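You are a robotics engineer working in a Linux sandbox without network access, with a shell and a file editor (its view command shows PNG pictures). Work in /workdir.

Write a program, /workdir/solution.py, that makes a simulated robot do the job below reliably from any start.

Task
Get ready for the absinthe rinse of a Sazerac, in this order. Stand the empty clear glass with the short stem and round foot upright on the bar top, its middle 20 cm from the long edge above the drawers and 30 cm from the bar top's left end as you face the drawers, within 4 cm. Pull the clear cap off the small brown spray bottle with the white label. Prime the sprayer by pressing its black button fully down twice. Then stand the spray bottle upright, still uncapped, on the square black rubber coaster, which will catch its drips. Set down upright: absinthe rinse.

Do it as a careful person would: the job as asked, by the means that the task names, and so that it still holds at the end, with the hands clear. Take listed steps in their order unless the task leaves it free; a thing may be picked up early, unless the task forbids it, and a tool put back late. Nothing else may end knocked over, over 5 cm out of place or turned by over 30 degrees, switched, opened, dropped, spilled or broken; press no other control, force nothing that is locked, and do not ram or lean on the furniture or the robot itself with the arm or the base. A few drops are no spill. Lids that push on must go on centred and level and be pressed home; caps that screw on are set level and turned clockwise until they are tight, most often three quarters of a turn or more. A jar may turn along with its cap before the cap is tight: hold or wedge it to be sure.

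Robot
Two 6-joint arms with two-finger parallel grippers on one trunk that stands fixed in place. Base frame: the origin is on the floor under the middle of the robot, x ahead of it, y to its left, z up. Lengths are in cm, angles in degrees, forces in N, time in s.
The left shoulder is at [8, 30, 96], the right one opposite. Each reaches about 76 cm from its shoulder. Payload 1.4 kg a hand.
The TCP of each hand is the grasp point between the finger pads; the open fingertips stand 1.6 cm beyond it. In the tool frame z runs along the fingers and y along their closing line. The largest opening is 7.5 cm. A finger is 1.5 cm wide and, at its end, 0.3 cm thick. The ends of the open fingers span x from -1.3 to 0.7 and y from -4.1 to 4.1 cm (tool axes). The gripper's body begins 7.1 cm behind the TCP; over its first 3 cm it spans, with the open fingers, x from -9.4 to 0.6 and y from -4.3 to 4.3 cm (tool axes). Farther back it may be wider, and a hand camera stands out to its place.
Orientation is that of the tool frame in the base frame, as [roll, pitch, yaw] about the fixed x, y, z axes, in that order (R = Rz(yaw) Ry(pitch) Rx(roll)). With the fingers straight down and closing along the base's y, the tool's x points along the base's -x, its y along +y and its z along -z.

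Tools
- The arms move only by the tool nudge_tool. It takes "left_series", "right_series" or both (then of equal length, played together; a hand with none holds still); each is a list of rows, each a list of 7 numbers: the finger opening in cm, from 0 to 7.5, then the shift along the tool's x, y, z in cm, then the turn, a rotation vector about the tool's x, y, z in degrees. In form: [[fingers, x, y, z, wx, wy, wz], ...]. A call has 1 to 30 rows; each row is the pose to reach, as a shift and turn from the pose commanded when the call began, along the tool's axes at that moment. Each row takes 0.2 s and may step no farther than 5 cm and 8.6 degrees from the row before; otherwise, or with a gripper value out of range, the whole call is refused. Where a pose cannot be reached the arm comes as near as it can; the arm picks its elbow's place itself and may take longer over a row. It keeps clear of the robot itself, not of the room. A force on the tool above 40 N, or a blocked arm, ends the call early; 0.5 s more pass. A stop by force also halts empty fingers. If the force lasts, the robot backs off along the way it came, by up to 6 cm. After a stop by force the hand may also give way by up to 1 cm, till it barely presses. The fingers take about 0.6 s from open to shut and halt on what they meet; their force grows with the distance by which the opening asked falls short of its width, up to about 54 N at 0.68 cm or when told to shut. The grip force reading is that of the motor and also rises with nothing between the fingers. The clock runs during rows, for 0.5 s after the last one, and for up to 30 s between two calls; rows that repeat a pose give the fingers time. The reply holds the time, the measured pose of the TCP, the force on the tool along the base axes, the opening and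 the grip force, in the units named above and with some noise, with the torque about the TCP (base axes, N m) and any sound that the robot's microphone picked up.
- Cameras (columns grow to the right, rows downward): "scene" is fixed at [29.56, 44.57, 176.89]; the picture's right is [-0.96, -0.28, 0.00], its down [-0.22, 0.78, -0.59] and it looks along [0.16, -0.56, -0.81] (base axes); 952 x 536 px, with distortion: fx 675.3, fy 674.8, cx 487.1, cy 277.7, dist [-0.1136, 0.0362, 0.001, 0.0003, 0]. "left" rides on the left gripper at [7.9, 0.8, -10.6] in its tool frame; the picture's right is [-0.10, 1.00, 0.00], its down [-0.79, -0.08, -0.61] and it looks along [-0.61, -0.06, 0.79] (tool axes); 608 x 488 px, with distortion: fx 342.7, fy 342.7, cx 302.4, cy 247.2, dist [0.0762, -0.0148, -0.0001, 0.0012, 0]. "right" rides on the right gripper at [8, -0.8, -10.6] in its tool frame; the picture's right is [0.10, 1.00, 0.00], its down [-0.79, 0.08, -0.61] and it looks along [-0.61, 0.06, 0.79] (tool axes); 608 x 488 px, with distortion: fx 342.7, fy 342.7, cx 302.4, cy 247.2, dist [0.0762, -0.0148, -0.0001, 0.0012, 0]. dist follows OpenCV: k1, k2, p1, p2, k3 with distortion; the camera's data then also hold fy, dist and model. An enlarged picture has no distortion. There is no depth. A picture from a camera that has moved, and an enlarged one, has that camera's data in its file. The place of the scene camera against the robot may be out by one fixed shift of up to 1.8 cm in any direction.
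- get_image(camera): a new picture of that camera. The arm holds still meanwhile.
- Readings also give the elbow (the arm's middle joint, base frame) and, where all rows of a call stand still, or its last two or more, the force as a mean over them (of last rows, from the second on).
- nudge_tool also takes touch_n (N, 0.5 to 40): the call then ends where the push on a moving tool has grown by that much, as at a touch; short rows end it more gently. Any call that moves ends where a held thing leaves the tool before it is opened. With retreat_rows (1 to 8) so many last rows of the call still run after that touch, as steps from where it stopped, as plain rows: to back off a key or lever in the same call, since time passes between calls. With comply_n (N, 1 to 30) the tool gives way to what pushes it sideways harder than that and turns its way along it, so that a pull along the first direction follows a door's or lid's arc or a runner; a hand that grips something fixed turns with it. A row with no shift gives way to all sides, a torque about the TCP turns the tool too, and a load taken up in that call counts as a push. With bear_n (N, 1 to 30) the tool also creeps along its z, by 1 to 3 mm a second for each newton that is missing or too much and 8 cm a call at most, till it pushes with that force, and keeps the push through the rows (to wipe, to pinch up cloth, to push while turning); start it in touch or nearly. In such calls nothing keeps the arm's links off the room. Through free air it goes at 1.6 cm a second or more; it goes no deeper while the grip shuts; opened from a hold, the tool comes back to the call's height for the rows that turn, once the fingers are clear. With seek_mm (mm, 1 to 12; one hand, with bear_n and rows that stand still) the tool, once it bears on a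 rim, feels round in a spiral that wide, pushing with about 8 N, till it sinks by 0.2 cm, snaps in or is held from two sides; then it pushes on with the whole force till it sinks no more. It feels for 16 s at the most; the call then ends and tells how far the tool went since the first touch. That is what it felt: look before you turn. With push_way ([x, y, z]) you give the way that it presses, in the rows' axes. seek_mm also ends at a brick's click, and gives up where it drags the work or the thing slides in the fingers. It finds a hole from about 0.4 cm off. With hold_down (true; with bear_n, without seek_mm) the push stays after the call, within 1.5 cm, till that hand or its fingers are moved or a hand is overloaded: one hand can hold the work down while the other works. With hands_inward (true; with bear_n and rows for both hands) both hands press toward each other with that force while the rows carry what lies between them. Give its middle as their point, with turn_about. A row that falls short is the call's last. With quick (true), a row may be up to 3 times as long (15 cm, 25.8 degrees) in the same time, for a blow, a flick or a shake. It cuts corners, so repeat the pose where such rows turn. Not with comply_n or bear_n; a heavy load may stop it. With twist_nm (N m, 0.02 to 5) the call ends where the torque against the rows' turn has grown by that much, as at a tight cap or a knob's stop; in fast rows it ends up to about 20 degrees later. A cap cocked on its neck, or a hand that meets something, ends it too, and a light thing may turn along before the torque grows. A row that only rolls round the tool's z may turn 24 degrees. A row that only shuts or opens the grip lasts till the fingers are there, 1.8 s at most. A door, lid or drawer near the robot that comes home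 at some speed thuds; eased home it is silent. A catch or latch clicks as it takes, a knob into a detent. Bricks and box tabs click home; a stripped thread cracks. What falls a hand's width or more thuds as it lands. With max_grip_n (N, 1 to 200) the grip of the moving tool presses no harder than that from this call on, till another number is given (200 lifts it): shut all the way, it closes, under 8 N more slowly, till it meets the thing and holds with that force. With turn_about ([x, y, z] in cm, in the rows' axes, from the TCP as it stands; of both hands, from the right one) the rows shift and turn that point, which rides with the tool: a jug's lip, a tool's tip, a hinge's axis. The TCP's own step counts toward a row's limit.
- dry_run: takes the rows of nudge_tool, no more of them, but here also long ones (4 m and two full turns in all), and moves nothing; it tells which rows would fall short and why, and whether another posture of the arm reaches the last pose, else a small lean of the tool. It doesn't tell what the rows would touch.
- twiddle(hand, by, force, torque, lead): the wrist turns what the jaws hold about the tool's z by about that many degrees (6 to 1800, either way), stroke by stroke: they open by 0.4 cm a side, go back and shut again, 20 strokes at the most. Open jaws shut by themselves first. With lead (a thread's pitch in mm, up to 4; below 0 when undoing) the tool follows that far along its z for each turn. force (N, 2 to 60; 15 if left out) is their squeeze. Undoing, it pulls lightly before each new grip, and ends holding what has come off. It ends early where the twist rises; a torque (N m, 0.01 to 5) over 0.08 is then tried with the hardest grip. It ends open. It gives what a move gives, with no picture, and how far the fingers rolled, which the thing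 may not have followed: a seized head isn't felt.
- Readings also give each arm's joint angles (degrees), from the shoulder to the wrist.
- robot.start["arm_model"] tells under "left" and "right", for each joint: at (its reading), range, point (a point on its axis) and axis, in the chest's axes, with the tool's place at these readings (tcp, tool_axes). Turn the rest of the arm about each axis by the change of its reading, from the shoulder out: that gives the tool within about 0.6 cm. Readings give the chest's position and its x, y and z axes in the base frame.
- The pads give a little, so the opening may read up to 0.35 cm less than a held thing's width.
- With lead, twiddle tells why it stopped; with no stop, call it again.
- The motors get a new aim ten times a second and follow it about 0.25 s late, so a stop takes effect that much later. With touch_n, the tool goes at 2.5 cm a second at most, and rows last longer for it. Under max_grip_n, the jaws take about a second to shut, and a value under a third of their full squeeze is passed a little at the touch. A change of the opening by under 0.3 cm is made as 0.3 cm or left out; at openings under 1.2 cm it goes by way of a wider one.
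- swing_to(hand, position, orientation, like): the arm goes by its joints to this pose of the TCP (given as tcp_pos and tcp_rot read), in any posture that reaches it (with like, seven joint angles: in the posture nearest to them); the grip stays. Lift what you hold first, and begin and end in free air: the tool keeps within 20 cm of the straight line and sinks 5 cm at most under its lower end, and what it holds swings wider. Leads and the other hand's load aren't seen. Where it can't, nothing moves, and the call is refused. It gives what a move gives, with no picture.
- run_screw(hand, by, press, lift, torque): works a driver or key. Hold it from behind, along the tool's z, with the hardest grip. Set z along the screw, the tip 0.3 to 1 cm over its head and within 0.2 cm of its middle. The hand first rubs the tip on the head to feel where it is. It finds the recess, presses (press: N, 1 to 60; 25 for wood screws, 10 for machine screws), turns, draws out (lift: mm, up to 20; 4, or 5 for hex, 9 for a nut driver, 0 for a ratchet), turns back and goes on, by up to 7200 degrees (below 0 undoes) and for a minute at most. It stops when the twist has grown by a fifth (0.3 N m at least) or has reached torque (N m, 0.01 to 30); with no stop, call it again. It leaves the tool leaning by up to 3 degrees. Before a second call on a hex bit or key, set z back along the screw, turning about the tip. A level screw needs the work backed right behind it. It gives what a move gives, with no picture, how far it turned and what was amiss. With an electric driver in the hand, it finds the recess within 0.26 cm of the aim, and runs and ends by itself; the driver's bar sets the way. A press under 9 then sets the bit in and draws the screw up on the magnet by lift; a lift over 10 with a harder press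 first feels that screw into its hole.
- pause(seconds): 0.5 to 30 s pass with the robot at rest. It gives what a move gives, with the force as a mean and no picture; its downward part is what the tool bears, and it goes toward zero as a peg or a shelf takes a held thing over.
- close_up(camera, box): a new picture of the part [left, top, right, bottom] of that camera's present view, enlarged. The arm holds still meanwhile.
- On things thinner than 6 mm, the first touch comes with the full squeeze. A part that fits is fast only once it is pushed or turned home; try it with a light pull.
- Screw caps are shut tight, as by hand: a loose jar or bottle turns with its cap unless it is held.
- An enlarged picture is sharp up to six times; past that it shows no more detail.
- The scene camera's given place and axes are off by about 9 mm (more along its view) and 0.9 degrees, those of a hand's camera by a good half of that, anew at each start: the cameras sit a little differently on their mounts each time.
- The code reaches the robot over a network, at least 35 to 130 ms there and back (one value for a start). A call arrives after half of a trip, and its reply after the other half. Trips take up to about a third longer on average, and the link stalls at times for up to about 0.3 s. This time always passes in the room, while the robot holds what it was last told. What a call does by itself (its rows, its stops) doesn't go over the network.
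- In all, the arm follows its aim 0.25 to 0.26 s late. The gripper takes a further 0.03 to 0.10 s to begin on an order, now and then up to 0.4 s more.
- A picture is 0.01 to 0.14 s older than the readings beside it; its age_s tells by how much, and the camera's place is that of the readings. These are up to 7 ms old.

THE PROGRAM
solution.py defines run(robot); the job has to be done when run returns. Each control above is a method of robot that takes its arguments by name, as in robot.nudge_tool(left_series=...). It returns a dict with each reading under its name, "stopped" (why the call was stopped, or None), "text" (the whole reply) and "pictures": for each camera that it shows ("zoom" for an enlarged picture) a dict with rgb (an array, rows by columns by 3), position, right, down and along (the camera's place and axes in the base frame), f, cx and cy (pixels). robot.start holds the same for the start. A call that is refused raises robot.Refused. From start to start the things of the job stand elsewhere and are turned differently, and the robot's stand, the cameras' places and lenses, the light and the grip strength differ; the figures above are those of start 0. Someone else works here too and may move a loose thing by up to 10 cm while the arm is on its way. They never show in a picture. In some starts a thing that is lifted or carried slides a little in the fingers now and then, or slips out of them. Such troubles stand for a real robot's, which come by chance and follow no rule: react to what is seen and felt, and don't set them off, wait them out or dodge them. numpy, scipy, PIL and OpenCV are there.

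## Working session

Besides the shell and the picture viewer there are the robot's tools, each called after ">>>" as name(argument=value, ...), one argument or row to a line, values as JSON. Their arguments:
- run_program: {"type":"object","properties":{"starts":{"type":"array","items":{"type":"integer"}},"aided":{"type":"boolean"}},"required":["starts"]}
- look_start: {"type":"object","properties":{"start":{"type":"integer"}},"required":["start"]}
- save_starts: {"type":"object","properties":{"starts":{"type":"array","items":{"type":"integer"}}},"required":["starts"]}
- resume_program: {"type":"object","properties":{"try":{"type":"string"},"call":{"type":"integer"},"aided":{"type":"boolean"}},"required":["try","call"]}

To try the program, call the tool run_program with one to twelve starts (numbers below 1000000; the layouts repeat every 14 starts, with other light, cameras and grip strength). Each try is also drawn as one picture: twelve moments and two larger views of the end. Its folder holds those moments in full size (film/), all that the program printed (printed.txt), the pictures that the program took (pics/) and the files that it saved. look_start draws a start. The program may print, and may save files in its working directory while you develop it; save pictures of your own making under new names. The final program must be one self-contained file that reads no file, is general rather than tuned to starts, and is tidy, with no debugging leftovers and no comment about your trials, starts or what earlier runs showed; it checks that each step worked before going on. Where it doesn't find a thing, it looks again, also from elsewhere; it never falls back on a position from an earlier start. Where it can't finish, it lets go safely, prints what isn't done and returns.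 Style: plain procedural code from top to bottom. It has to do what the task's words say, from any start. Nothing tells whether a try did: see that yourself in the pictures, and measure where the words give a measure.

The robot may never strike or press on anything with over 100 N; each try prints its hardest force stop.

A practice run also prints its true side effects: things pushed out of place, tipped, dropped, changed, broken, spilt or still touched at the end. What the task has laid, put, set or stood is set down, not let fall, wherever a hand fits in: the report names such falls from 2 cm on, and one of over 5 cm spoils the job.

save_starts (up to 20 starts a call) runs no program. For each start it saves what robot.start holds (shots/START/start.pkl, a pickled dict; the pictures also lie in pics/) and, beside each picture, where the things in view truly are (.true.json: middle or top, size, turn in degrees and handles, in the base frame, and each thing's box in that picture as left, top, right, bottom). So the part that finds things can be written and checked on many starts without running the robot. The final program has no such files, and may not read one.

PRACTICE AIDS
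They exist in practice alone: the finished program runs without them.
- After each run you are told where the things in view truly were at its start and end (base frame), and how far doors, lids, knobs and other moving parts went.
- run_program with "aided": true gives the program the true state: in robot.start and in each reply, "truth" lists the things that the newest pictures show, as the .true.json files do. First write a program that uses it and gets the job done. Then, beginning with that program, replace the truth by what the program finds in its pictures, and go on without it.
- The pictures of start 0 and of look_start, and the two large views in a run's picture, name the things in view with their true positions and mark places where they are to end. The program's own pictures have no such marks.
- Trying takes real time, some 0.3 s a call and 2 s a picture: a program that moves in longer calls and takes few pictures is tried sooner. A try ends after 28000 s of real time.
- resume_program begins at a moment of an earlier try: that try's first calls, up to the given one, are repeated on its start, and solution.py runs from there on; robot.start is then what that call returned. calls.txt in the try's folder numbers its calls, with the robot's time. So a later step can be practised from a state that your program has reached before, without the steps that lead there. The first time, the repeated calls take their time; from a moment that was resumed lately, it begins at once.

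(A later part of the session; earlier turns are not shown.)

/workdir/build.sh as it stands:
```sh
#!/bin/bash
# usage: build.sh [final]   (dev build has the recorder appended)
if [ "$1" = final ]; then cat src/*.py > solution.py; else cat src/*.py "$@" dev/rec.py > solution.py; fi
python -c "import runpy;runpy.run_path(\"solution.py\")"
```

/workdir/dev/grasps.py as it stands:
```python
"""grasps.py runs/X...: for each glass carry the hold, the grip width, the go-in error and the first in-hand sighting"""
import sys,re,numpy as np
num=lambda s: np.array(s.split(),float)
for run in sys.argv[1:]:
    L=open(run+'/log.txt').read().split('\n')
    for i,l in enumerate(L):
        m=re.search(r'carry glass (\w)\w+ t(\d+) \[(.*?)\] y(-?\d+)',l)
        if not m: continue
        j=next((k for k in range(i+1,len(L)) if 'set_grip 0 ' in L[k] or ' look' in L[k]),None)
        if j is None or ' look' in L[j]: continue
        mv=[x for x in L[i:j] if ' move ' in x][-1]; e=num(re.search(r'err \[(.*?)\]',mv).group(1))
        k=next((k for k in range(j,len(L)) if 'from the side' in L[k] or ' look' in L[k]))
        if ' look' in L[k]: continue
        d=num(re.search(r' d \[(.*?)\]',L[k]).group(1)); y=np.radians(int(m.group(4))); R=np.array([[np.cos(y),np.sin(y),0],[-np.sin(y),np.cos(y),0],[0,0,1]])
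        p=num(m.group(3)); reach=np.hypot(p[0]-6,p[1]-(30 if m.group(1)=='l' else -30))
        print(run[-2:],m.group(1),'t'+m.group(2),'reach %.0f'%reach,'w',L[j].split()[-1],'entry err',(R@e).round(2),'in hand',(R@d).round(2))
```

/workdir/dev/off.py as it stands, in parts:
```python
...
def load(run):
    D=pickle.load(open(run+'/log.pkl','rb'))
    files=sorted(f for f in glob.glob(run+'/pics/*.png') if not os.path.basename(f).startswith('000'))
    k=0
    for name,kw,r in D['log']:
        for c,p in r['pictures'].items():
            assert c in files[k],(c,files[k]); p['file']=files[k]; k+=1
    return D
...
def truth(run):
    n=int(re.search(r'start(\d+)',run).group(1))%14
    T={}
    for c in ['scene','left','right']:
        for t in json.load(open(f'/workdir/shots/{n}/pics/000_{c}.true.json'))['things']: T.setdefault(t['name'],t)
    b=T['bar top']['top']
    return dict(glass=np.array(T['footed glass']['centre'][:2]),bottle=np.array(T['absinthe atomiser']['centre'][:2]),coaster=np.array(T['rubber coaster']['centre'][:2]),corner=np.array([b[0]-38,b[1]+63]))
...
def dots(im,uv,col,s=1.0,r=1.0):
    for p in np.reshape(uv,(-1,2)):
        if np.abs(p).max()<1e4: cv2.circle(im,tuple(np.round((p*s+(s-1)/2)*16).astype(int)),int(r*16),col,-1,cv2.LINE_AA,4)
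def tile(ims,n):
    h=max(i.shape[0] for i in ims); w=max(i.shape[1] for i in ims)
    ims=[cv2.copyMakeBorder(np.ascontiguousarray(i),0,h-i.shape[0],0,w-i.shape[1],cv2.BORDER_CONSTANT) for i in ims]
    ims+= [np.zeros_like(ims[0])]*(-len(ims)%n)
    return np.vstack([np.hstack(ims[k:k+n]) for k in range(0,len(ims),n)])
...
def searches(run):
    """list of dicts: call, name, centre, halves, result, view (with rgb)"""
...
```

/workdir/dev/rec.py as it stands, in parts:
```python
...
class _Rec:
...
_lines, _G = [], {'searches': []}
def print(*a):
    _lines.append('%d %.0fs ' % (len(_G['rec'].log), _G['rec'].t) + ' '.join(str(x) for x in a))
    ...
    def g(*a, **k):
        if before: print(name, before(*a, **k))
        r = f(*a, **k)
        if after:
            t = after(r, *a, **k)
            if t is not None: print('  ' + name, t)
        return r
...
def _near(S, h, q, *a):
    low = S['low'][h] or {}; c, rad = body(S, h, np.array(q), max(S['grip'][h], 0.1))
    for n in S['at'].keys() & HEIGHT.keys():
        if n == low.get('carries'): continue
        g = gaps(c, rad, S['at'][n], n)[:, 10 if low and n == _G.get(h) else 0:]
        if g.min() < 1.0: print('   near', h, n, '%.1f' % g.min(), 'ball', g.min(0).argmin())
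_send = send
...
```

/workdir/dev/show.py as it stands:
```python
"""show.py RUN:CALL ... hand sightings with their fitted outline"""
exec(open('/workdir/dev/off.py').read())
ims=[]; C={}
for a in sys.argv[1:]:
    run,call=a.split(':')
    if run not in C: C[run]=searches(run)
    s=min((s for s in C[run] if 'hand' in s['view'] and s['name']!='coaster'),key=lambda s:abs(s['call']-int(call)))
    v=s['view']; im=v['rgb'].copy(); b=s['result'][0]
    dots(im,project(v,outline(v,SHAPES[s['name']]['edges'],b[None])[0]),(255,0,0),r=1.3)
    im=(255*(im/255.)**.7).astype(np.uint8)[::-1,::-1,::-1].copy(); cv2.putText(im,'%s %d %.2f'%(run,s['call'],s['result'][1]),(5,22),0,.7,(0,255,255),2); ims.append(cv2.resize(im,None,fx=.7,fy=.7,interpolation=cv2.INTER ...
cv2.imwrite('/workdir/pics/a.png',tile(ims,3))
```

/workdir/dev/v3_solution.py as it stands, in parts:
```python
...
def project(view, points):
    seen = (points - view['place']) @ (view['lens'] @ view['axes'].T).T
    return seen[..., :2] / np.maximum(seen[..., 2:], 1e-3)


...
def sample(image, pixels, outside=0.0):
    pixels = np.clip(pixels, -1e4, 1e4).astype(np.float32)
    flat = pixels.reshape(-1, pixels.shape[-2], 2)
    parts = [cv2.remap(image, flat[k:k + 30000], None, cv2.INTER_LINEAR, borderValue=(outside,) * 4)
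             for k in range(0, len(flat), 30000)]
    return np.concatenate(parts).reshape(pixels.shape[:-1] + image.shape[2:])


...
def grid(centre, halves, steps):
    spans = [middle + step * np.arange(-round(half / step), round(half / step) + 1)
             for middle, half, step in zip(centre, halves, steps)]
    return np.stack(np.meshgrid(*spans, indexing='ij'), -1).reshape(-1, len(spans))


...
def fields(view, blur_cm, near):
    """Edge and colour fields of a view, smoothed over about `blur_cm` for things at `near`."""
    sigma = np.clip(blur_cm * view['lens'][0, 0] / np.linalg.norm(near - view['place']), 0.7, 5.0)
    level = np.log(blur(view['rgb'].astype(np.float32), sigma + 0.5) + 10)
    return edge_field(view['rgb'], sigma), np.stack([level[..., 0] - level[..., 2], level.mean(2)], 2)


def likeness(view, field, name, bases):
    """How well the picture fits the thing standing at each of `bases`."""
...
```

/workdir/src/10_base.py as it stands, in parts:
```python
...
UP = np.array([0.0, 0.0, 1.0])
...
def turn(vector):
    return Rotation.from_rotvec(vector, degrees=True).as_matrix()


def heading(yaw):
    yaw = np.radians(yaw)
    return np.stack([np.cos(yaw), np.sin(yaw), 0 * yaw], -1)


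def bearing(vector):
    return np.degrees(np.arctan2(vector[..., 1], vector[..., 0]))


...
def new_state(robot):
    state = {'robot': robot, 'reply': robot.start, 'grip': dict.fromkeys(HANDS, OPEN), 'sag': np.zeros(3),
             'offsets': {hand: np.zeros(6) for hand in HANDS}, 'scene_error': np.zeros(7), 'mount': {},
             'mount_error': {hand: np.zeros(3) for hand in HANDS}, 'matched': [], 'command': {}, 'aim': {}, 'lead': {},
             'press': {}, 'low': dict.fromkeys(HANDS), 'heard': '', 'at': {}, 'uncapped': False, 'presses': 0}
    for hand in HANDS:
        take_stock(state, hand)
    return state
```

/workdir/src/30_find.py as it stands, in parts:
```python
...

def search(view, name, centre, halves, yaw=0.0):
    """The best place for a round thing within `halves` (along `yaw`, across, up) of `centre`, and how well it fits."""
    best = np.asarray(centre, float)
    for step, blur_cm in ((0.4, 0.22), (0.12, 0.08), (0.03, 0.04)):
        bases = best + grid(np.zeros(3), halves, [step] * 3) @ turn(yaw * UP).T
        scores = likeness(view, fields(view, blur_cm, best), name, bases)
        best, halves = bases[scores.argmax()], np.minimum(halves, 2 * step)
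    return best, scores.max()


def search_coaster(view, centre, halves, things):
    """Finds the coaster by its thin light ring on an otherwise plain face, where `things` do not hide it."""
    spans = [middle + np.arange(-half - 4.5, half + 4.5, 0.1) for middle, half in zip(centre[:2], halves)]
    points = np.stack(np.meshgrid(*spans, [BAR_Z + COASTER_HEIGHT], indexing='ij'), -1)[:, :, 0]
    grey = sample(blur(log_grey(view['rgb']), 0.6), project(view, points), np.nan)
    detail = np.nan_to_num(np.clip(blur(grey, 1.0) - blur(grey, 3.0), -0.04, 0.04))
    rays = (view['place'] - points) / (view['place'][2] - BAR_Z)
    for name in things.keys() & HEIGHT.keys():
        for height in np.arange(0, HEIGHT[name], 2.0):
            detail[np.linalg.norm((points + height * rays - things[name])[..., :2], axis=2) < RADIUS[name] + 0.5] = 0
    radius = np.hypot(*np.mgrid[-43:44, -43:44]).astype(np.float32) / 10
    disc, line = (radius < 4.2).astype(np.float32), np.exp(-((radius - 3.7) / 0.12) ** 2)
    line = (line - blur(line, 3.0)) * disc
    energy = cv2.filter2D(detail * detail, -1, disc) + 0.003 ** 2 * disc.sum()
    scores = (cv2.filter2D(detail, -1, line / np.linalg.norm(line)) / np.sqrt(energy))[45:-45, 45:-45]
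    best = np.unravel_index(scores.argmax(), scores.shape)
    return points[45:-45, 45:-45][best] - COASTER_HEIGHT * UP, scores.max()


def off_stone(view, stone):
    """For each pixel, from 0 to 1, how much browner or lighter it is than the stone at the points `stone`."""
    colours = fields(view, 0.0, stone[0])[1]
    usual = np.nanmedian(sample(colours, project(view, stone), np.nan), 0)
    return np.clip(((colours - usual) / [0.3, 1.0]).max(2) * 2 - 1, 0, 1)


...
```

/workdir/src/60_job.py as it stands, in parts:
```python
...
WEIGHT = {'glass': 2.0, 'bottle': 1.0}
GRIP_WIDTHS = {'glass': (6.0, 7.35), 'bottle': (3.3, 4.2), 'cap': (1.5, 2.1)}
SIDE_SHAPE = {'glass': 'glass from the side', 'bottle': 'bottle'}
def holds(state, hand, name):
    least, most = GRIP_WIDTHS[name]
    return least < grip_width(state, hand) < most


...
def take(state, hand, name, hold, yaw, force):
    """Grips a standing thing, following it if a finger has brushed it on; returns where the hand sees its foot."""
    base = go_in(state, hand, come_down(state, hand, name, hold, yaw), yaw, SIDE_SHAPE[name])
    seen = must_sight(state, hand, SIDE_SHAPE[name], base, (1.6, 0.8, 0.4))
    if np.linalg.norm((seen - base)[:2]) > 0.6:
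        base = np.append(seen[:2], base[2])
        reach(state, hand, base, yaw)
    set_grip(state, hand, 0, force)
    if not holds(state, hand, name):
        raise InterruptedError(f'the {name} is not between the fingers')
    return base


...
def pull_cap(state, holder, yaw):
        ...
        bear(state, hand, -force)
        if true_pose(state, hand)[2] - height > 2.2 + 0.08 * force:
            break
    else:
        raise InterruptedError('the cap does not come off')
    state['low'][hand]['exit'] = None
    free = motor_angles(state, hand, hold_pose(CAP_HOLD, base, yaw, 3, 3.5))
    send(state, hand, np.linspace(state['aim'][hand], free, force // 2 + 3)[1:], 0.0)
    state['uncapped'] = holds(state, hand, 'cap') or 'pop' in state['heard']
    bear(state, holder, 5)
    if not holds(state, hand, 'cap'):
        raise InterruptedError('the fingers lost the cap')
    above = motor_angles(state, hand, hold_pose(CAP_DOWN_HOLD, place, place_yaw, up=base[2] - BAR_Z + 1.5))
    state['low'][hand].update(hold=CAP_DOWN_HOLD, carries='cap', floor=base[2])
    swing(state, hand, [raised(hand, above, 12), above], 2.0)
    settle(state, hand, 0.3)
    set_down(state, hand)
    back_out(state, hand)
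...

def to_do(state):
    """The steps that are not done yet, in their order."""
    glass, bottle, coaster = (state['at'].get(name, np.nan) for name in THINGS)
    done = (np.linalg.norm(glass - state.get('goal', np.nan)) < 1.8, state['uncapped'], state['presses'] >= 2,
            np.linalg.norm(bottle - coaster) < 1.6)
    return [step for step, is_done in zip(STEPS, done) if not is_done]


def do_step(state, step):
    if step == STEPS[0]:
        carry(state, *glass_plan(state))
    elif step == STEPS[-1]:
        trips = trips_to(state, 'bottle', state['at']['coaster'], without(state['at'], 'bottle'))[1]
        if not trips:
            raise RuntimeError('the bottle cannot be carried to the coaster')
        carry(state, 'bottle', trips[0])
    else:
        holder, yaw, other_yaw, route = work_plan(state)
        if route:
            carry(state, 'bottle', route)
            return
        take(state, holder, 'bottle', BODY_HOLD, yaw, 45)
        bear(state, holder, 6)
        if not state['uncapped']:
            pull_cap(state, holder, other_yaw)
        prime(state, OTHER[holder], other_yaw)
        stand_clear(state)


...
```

```bash
cd /workdir; python dev/show.py 015_start67:138 015_start67:140 015_start67:188 015_start65:38 015_start70:47 015_start66:66; cat > dev/t33.py <<'E'
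exec(open('/workdir/dev/off.py').read())
for run,call in (('015_start67',140),('015_start65',38),('015_start70',47)):
    s=next(s for s in searches(run) if s['call']==call and 'hand' in s['view']); v=s['view']; c=s['centre']
    print(run,call,s['result'],c)
    for step,bl,hv in ((0.4,.22,(2,2,1.2)),(0.12,.08,(1.4,1.4,.7)),(0.06,.04,(1.2,1.2,.5))):
        B=c+grid(np.zeros(3),hv,[step]*3); F=fields(v,bl,c); sc=np.concatenate([likeness(v,F,s['name'],B[k:k+5000]) for k in range(0,len(B),5000)]); out=[]
        for _ in range(3):
            i=sc.argmax(); out.append('%s %.2f'%(B[i]-c,sc[i])); sc[np.linalg.norm(B-B[i],axis=1)<.5]=-9
        print('  ',step,out)
E
python dev/t33.py
```

```text
015_start67 140 (array([42.28, 14.34, 92.7 ]), np.float64(0.8214396555653023)) [42.11 15.08 92.97]
   0.4 ['[ 0.  -0.4  0. ] 0.82', '[ 0.  -0.8 -0.4] 0.77', '[ 0.4 -1.6 -0.8] 0.74']
   0.12 ['[ 0.   -0.12  0.12] 0.83', '[ 0.24 -0.96 -0.36] 0.82', '[ 0.24 -1.44 -0.6 ] 0.72']
   0.06 ['[ 0.18 -0.78 -0.3 ] 0.82', '[ 0.06 -0.3   0.  ] 0.81', '[-0.06  0.12  0.3 ] 0.72']
015_start65 38 (array([55.03, 14.43, 93.29]), np.float64(0.4364447104774518)) [60.07 12.22 93.  ]
   0.4 ['[ 0.4  0.  -0.4] 0.49', '[-0.4  0.4 -0.4] 0.48', '[-0.8  0.4  0. ] 0.43']
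   0.12 ['[-0.12  0.24 -0.24] 0.68', '[ 0.36  0.12 -0.36] 0.61', '[ 1.44 -0.12 -0.48] 0.52']
   0.06 ['[ 0.    0.18 -0.24] 0.63', '[ 0.48  0.   -0.36] 0.55', '[-0.48  0.36 -0.24] 0.50']
015_start70 47 (array([66.08, -8.75, 93.43]), np.float64(0.5709138663075157)) [67.12 -8.39 93.55]
   0.4 ['[-0.8 -0.4  0. ] 0.56', '[-0.4  0.   0. ] 0.53', '[-1.2 -0.4 -0.4] 0.52']
   0.12 ['[-0.24 -0.24 -0.24] 0.64', '[-0.96 -0.36 -0.12] 0.62', '[ 0.48 -0.12 -0.36] 0.58']
   0.06 ['[-0.18 -0.18 -0.24] 0.61', '[-1.02 -0.36 -0.12] 0.56', '[ 0.36  0.06 -0.24] 0.54']
```

View /workdir/pics/a.png

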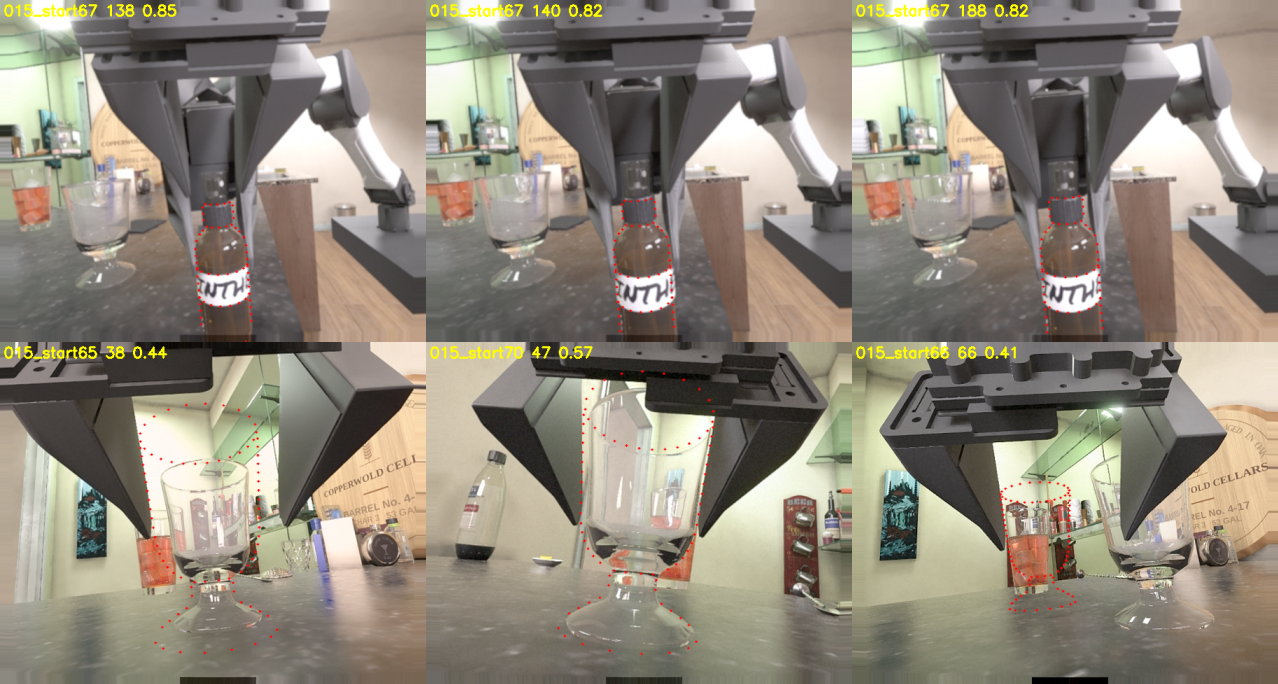

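```bash
cd /workdir; python - <<'E'
f='src/30_find.py'; s=open(f).read()
a=s.index("def search(view"); b=s.index("def search_coaster")
s=s[:a]+'''def search(view, name, centre, halves, yaw=0.0):
    """The best place for a round thing within `halves` (along `yaw`, across, up) of `centre`, and how well it fits.

    The likeliest places are refined from coarse to fine; of two that fit alike, the one nearer `centre` wins."""
    axes, shifts, spans = turn(yaw * UP), np.zeros((1, 3)), halves
    for step, blur_cm, keep in ((0.36, 0.22, 60), (0.12, 0.08, 15), (0.03, 0.04, 1)):
        field = fields(view, blur_cm, centre + axes @ shifts[0])
        shifts = np.unique((shifts[:, None] + grid(np.zeros(3), spans, [step] * 3)).reshape(-1, 3).round(2), axis=0)
        scores = likeness(view, field, name, centre + shifts @ axes.T)
        best = np.argsort(0.05 * ((shifts / np.maximum(halves, 0.1)) ** 2).sum(1) - scores)[:keep]
        shifts, spans = shifts[best], np.minimum(halves, 0.75 * step)
    return centre + axes @ shifts[0], scores[best[0]]


'''+s[b:]
a="    usual = np.nanmedian(sample(colours, project(view, stone), np.nan), 0)\n"
assert a in s
s=s.replace(a,"    samples = sample(colours, project(view, stone), np.nan)\n    usual = np.nanmedian(samples if np.isfinite(samples).any() else colours.reshape(-1, 2), 0)\n")
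open(f,'w').write(s)
E
cat > dev/bench.py <<'E'
"""bench.py OUT RUN...: redo all logged round-thing searches with the present code"""
exec(open('/workdir/dev/off.py').read())
out=[]
for run in sys.argv[2:]:
    run=os.path.basename(run); last=-1
    for s in searches(run):
        if s['name']=='coaster': continue
        v=s['view']; hand='hand' in v
        if not hand and s['call']%4 and s['halves'][0]==12: continue
        yaw=bearing(v['tool'][:,1])-90 if hand and s['halves'][2] else 0.
        t=time.process_time(); r=search(v,s['name'],s['centre'],s['halves'],yaw)
        out.append(dict(run=run,call=s['call'],name=s['name'],hand=hand,halves=s['halves'],yaw=yaw,centre=s['centre'],old=s['result'],new=r,t=time.process_time()-t,width=None))
pickle.dump(out,open(sys.argv[1],'wb'))
E
export OMP_NUM_THREADS=1; (python dev/bench.py /tmp/b1.pkl runs/015_* & python dev/bench.py /tmp/b2.pkl runs/014_* runs/012_start5[0-3]; wait) 2>&1 | tail; cat > dev/bench2.py <<'E'
import pickle,numpy as np,sys
np.set_printoptions(suppress=True,precision=2)
B=sum((pickle.load(open(f,'rb')) for f in sys.argv[1:]),[])
G={}
for b in B: G.setdefault((b['name'],b['hand'],tuple(b['halves'])),[]).append(b)
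for k,v in sorted(G.items()):
    def rel(b,w):
        y=np.radians(b['yaw']); return np.array([[np.cos(y),np.sin(y),0],[-np.sin(y),np.cos(y),0],[0,0,1]])@(b[w][0]-b['centre'])
    ok=[b for b in v if max(b['old'][1],b['new'][1])>.38]
    if not ok: continue
    print(k,len(v),'t %.2f'%np.mean([b['t'] for b in v]),'dscore %.3f'%np.mean([b['new'][1]-b['old'][1] for b in ok]),'sd old',np.std([rel(b,'old') for b in ok],0),'new',np.std([rel(b,'new') for b in ok],0))
    for b in ok:
        if np.linalg.norm(b['old'][0]-b['new'][0])>.5: print('     ',b['run'][-2:],b['call'],rel(b,'old'),'%.2f'%b['old'][1],rel(b,'new'),'%.2f'%b['new'][1])
E
python dev/bench2.py /tmp/b1.pkl /tmp/b2.pkl
```

```text
('bottle', False, (12, 12, 0)) 97 t 0.22 dscore -0.000 sd old [0.28 0.13 0.  ] new [0.28 0.13 0.  ]
('bottle', True, (0.8, 0.8, 0.8)) 96 t 0.17 dscore -0.000 sd old [0.19 0.12 0.1 ] new [0.16 0.12 0.1 ]
      67 140 [ 0.76  0.03 -0.27] 0.82 [0.27 0.   0.03] 0.82
('bottle', True, (1.6, 0.8, 0.4)) 37 t 0.17 dscore -0.000 sd old [0.11 0.1  0.08] new [0.11 0.1  0.08]
('bottle', True, (1.6, 0.8, 2.0)) 126 t 0.18 dscore 0.000 sd old [0.13 0.05 0.27] new [0.12 0.05 0.26]
('bottle', True, (1.6, 1.6, 1.2)) 39 t 0.18 dscore 0.003 sd old [0.29 0.27 0.18] new [0.3  0.27 0.18]
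      68 125 [ 0.84  0.18 -0.22] 0.72 [0.03 0.09 0.15] 0.71
      74 127 [ 0.64 -0.1  -0.2 ] 0.74 [ 0.12 -0.12  0.12] 0.82
('bottle', True, (2.4, 2.4, 1.2)) 36 t 0.20 dscore 0.006 sd old [0.34 0.19 0.28] new [0.3  0.19 0.27]
      50 170 [ 1.32 -0.09  0.19] 0.67 [ 0.72 -0.09  0.18] 0.81
('bottle', True, (5, 6, 1.2)) 85 t 0.28 dscore 0.002 sd old [0.42 0.22 0.26] new [0.31 0.22 0.24]
      56 130 [ 0.7   0.09 -0.22] 0.49 [ 0.21  0.15 -0.03] 0.49
      61 118 [ 1.13  0.06 -0.06] 0.54 [ 0.24 -0.12  0.21] 0.55
      62 36 [ 2.95  0.21 -0.62] 0.65 [ 0.99  0.09 -0.03] 0.73
      63 77 [ 1.78 -0.28 -0.53] 0.60 [ 0.78 -0.03 -0.24] 0.60
      63 166 [ 0.21 -0.   -0.01] 0.67 [ 0.96 -0.06 -0.24] 0.68
('bottle', True, (12, 12, 0)) 11 t 0.16 dscore 0.000 sd old [0.46 0.3  0.  ] new [0.46 0.3  0.  ]
('bottle', True, (22, 52, 0)) 8 t 0.69 dscore 0.172 sd old [0. 0. 0.] new [0. 0. 0.]
      62 129 [ 20.5  -37.51   0.  ] 0.33 [0.09 8.22 0.  ] 0.50
('glass', False, (12, 12, 0)) 104 t 0.22 dscore -0.005 sd old [0.97 0.58 0.  ] new [0.97 0.58 0.  ]
('glass from the side', True, (0.8, 0.8, 0.8)) 30 t 0.16 dscore -0.001 sd old [0.19 0.16 0.1 ] new [0.14 0.16 0.09]
('glass from the side', True, (1.6, 0.8, 0.4)) 15 t 0.17 dscore 0.011 sd old [0.41 0.15 0.2 ] new [0.32 0.14 0.19]
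      70 47 [-1.1  -0.   -0.12] 0.57 [-0.24 -0.12 -0.24] 0.62
('glass from the side', True, (1.6, 0.8, 2.0)) 102 t 0.17 dscore 0.001 sd old [0.39 0.03 0.49] new [0.39 0.04 0.49]
('glass from the side', True, (2.4, 2.4, 1.2)) 13 t 0.19 dscore 0.000 sd old [0.24 0.07 0.31] new [0.23 0.07 0.31]
('glass from the side', True, (5, 6, 1.2)) 39 t 0.27 dscore 0.007 sd old [1.49 0.59 0.23] new [0.59 1.06 0.2 ]
      65 38 [-5.48  0.53  0.29] 0.44 [-0.24  0.15 -0.3 ] 0.64
      66 66 [3.85 2.37 0.9 ] 0.41 [-3.27 -6.45  0.21] 0.52
      59 74 [ 5.88 -2.62 -0.27] 0.44 [-1.32 -1.62  0.09] 0.37
('sprayer', True, (0, 0.8, 0.4)) 4 t 0.10 dscore 0.001 sd old [0.   0.17 0.34] new [0.   0.18 0.18]
      53 138 [0.   0.27 0.76] 0.58 [-0.    0.3  -0.12] 0.56
('sprayer', True, (0, 0.8, 0.8)) 19 t 0.10 dscore -0.002 sd old [0.   0.12 0.17] new [0.   0.12 0.15]
```

```bash
cd /workdir; cat > dev/ends.py <<'E'
"""ends.py runs/X...: own estimate of the end against own goal, and own goal against the true mark"""
exec(open('/workdir/dev/off.py').read())
for run in sys.argv[1:]:
    S=pickle.load(open(run+'/state.pkl','rb')); T=truth(run); R=turn(-S['scene_error'][6]*UP)
    L=open(run+'/log.txt').read(); w=re.findall(r'set_grip 0 .*? (?:4\d|5\d)\.\d?\s*\] F .*? w ([\d.]+)',L)
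    print(run[-3:],'glass-goal',(S['at']['glass']-S['goal'])[:2],'goal-mark',((R@S['goal'])[:2]-T['corner']-[20,-30]),'bottle-coaster',(S['at']['bottle']-S['at']['coaster'])[:2],'cap w',w)
E
python dev/ends.py runs/015_* runs/014_start5* runs/014_start6[013]
```

```text
t62 glass-goal [-0.23 -0.1 ] goal-mark [ 0.57 -1.46] bottle-coaster [-0.9  -0.03] cap w ['1.89']
t64 glass-goal [-0.38  0.08] goal-mark [ 0.62 -1.3 ] bottle-coaster [-0.8  0.3] cap w ['1.87']
t65 glass-goal [-0.13 -0.25] goal-mark [ 0.93 -2.36] bottle-coaster [-0.36 -0.01] cap w ['1.89']
t66 glass-goal [ 0.41 -0.07] goal-mark [ 0.45 -2.09] bottle-coaster [-0.29  0.49] cap w ['1.89']
t67 glass-goal [0.91 0.15] goal-mark [ 0.12 -2.28] bottle-coaster [ 0.33 -0.32] cap w ['2.13', '1.89']
t68 glass-goal [-0.3  -0.35] goal-mark [ 1.03 -2.07] bottle-coaster [-0.8  -0.03] cap w ['1.87']
t69 glass-goal [-0.09 -0.16] goal-mark [ 1.23 -1.32] bottle-coaster [-0.51  0.25] cap w ['1.89']
t70 glass-goal [-0.16 -0.  ] goal-mark [ 0.63 -1.69] bottle-coaster [-0.52  0.33] cap w ['1.9']
t71 glass-goal [ 0.2  -0.29] goal-mark [ 1.24 -2.37] bottle-coaster [-0.06 -0.03] cap w ['1.91']
t72 glass-goal [ 0.76 -0.04] goal-mark [ 0.21 -1.69] bottle-coaster [-0.4  -0.43] cap w ['1.94']
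t73 glass-goal [0.49 0.1 ] goal-mark [-0.41 -1.15] bottle-coaster [ 0.07 -0.54] cap w ['1.86']
t74 glass-goal [-0.15 -0.26] goal-mark [ 1.2  -1.93] bottle-coaster [0.19 0.12] cap w ['1.9']
t56 glass-goal [ 0.08 -0.07] goal-mark [ 0.99 -1.5 ] bottle-coaster [0.03 0.33] cap w ['1.9']
t57 glass-goal [-0.13 -0.24] goal-mark [-0.38 -1.61] bottle-coaster [-0.74  0.05] cap w ['1.9']
t58 glass-goal [-0.03  0.32] goal-mark [ 0.75 -1.85] bottle-coaster [-0.84  0.17] cap w ['1.89']
t59 glass-goal [ 0.54 -0.12] goal-mark [-0.21 -1.38] bottle-coaster [0.08 0.17] cap w ['1.89']
t60 glass-goal [0.19 0.32] goal-mark [ 0.64 -1.2 ] bottle-coaster [-0.59  1.05] cap w ['1.9']
t61 glass-goal [0.59 0.22] goal-mark [ 0.64 -1.21] bottle-coaster [0.02 1.18] cap w ['1.9']
t63 glass-goal [0.44 0.  ] goal-mark [ 0.26 -1.8 ] bottle-coaster [-0.72  0.24] cap w ['1.89']
```

```bash
cd /workdir; python - <<'E'
exec(open('/workdir/dev/off.py').read())
ims=[]
for run,call in (('015_start67',158),('015_start69',None),('015_start71',None),('015_start68',None)):
    ss=[s for s in searches(run) if s['name']=='bottle' and 'hand' not in s['view']]
    s=min(ss,key=lambda s:abs(s['call']-call) if call else s['result'][1]); print(run,s['call'],s['centre'],s['result'],s['view']['place'])
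    im=s['view']['rgb'][:,:,::-1].copy(); dots(im,project(s['view'],s['centre']+np.arange(0,12,2)[:,None]*UP),(0,255,255),r=2); ims.append(cv2.resize(im,None,fx=.6,fy=.6,interpolation=cv2.INTER_AREA))
cv2.imwrite('pics/a.png',tile(ims,2))
E
```

```text
015_start67 158 [42.58 15.03 93.  ] (array([36.59,  9.16, 93.  ]), np.float64(0.2239439520241553)) [ 27.46  45.46 176.14]
015_start69 35 [64.03 21.29 93.  ] (array([72.32, 34.01, 93.  ]), np.float64(0.2040401048381918)) [ 29.32 -75.26 161.77]
015_start71 35 [53.35 18.43 93.  ] (array([50.13, 25.89, 93.  ]), np.float64(0.2378402903411893)) [ 17.55 -69.42 160.41]
015_start68 69 [41.84 15.71 93.  ] (array([39.65, 22.49, 93.  ]), np.float64(0.2531802620060357)) [ 61.6  -80.75 160.96]
```

View /workdir/pics/a.png

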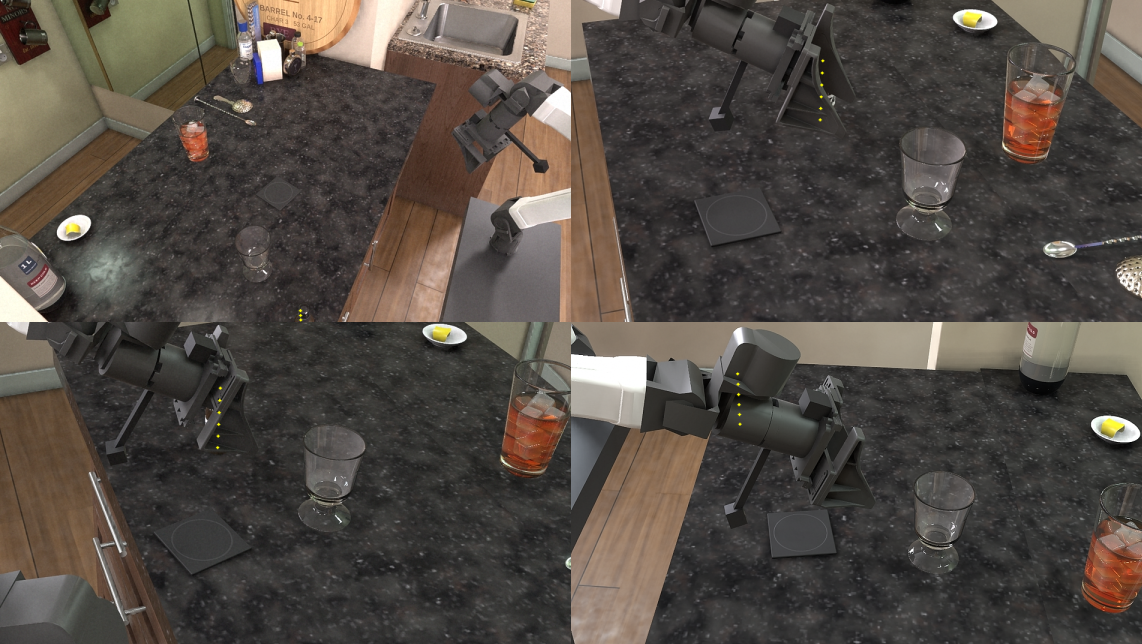

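```bash
cd /workdir; python - <<'E'
def sub(f,a,b):
    s=open(f).read(); assert s.count(a)==1,(f,a,s.count(a)); open(f,'w').write(s.replace(a,b))
f='src/60_job.py'
sub(f,"if np.linalg.norm((seen - base)[:2]) > 0.6:","if (seen - base) @ heading(yaw) > 0.6:")
sub(f,"'cap': (1.5, 2.1)}","'cap': (1.5, 2.05)}")
sub(f,"    state['uncapped'] = holds(state, hand, 'cap') or 'pop' in state['heard']\n","")
sub(f,"state.get('goal', np.nan)) < 1.8, state['uncapped'],","state.get('goal', np.nan)) < 1.5, uncapped(state),")
sub(f,"if not state['uncapped']:","if not uncapped(state):")
sub(f,'''def to_do(state):''','''def uncapped(state):
    """Whether the cap was heard to pop off, or has been carried away."""
    return 'pop' in state['heard'] or 'cap' in state['at']


def to_do(state):''')
sub('src/10_base.py',"'at': {}, 'uncapped': False, ","'at': {}, ")
sub('dev/rec.py',"if g.min() < 1.0: print","if g.min() < 1.0 and not (n == _G.get(h) and g.min() > 0.1) and n != 'cap': print")
E
awk 'length>120 {print FILENAME": "FNR": "length}' src/*.py; python -m pyflakes src/10_base.py 2>&1 | head -2; ./build.sh
```

```text
src/10_base.py: 177: 121
src/20_camera.py: 179: 125
src/40_plan.py: 108: 121
src/40_plan.py: 191: 122
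src/60_job.py: 211: 121
src/60_job.py: 223: 121
python3.13: No module named pyflakes
```

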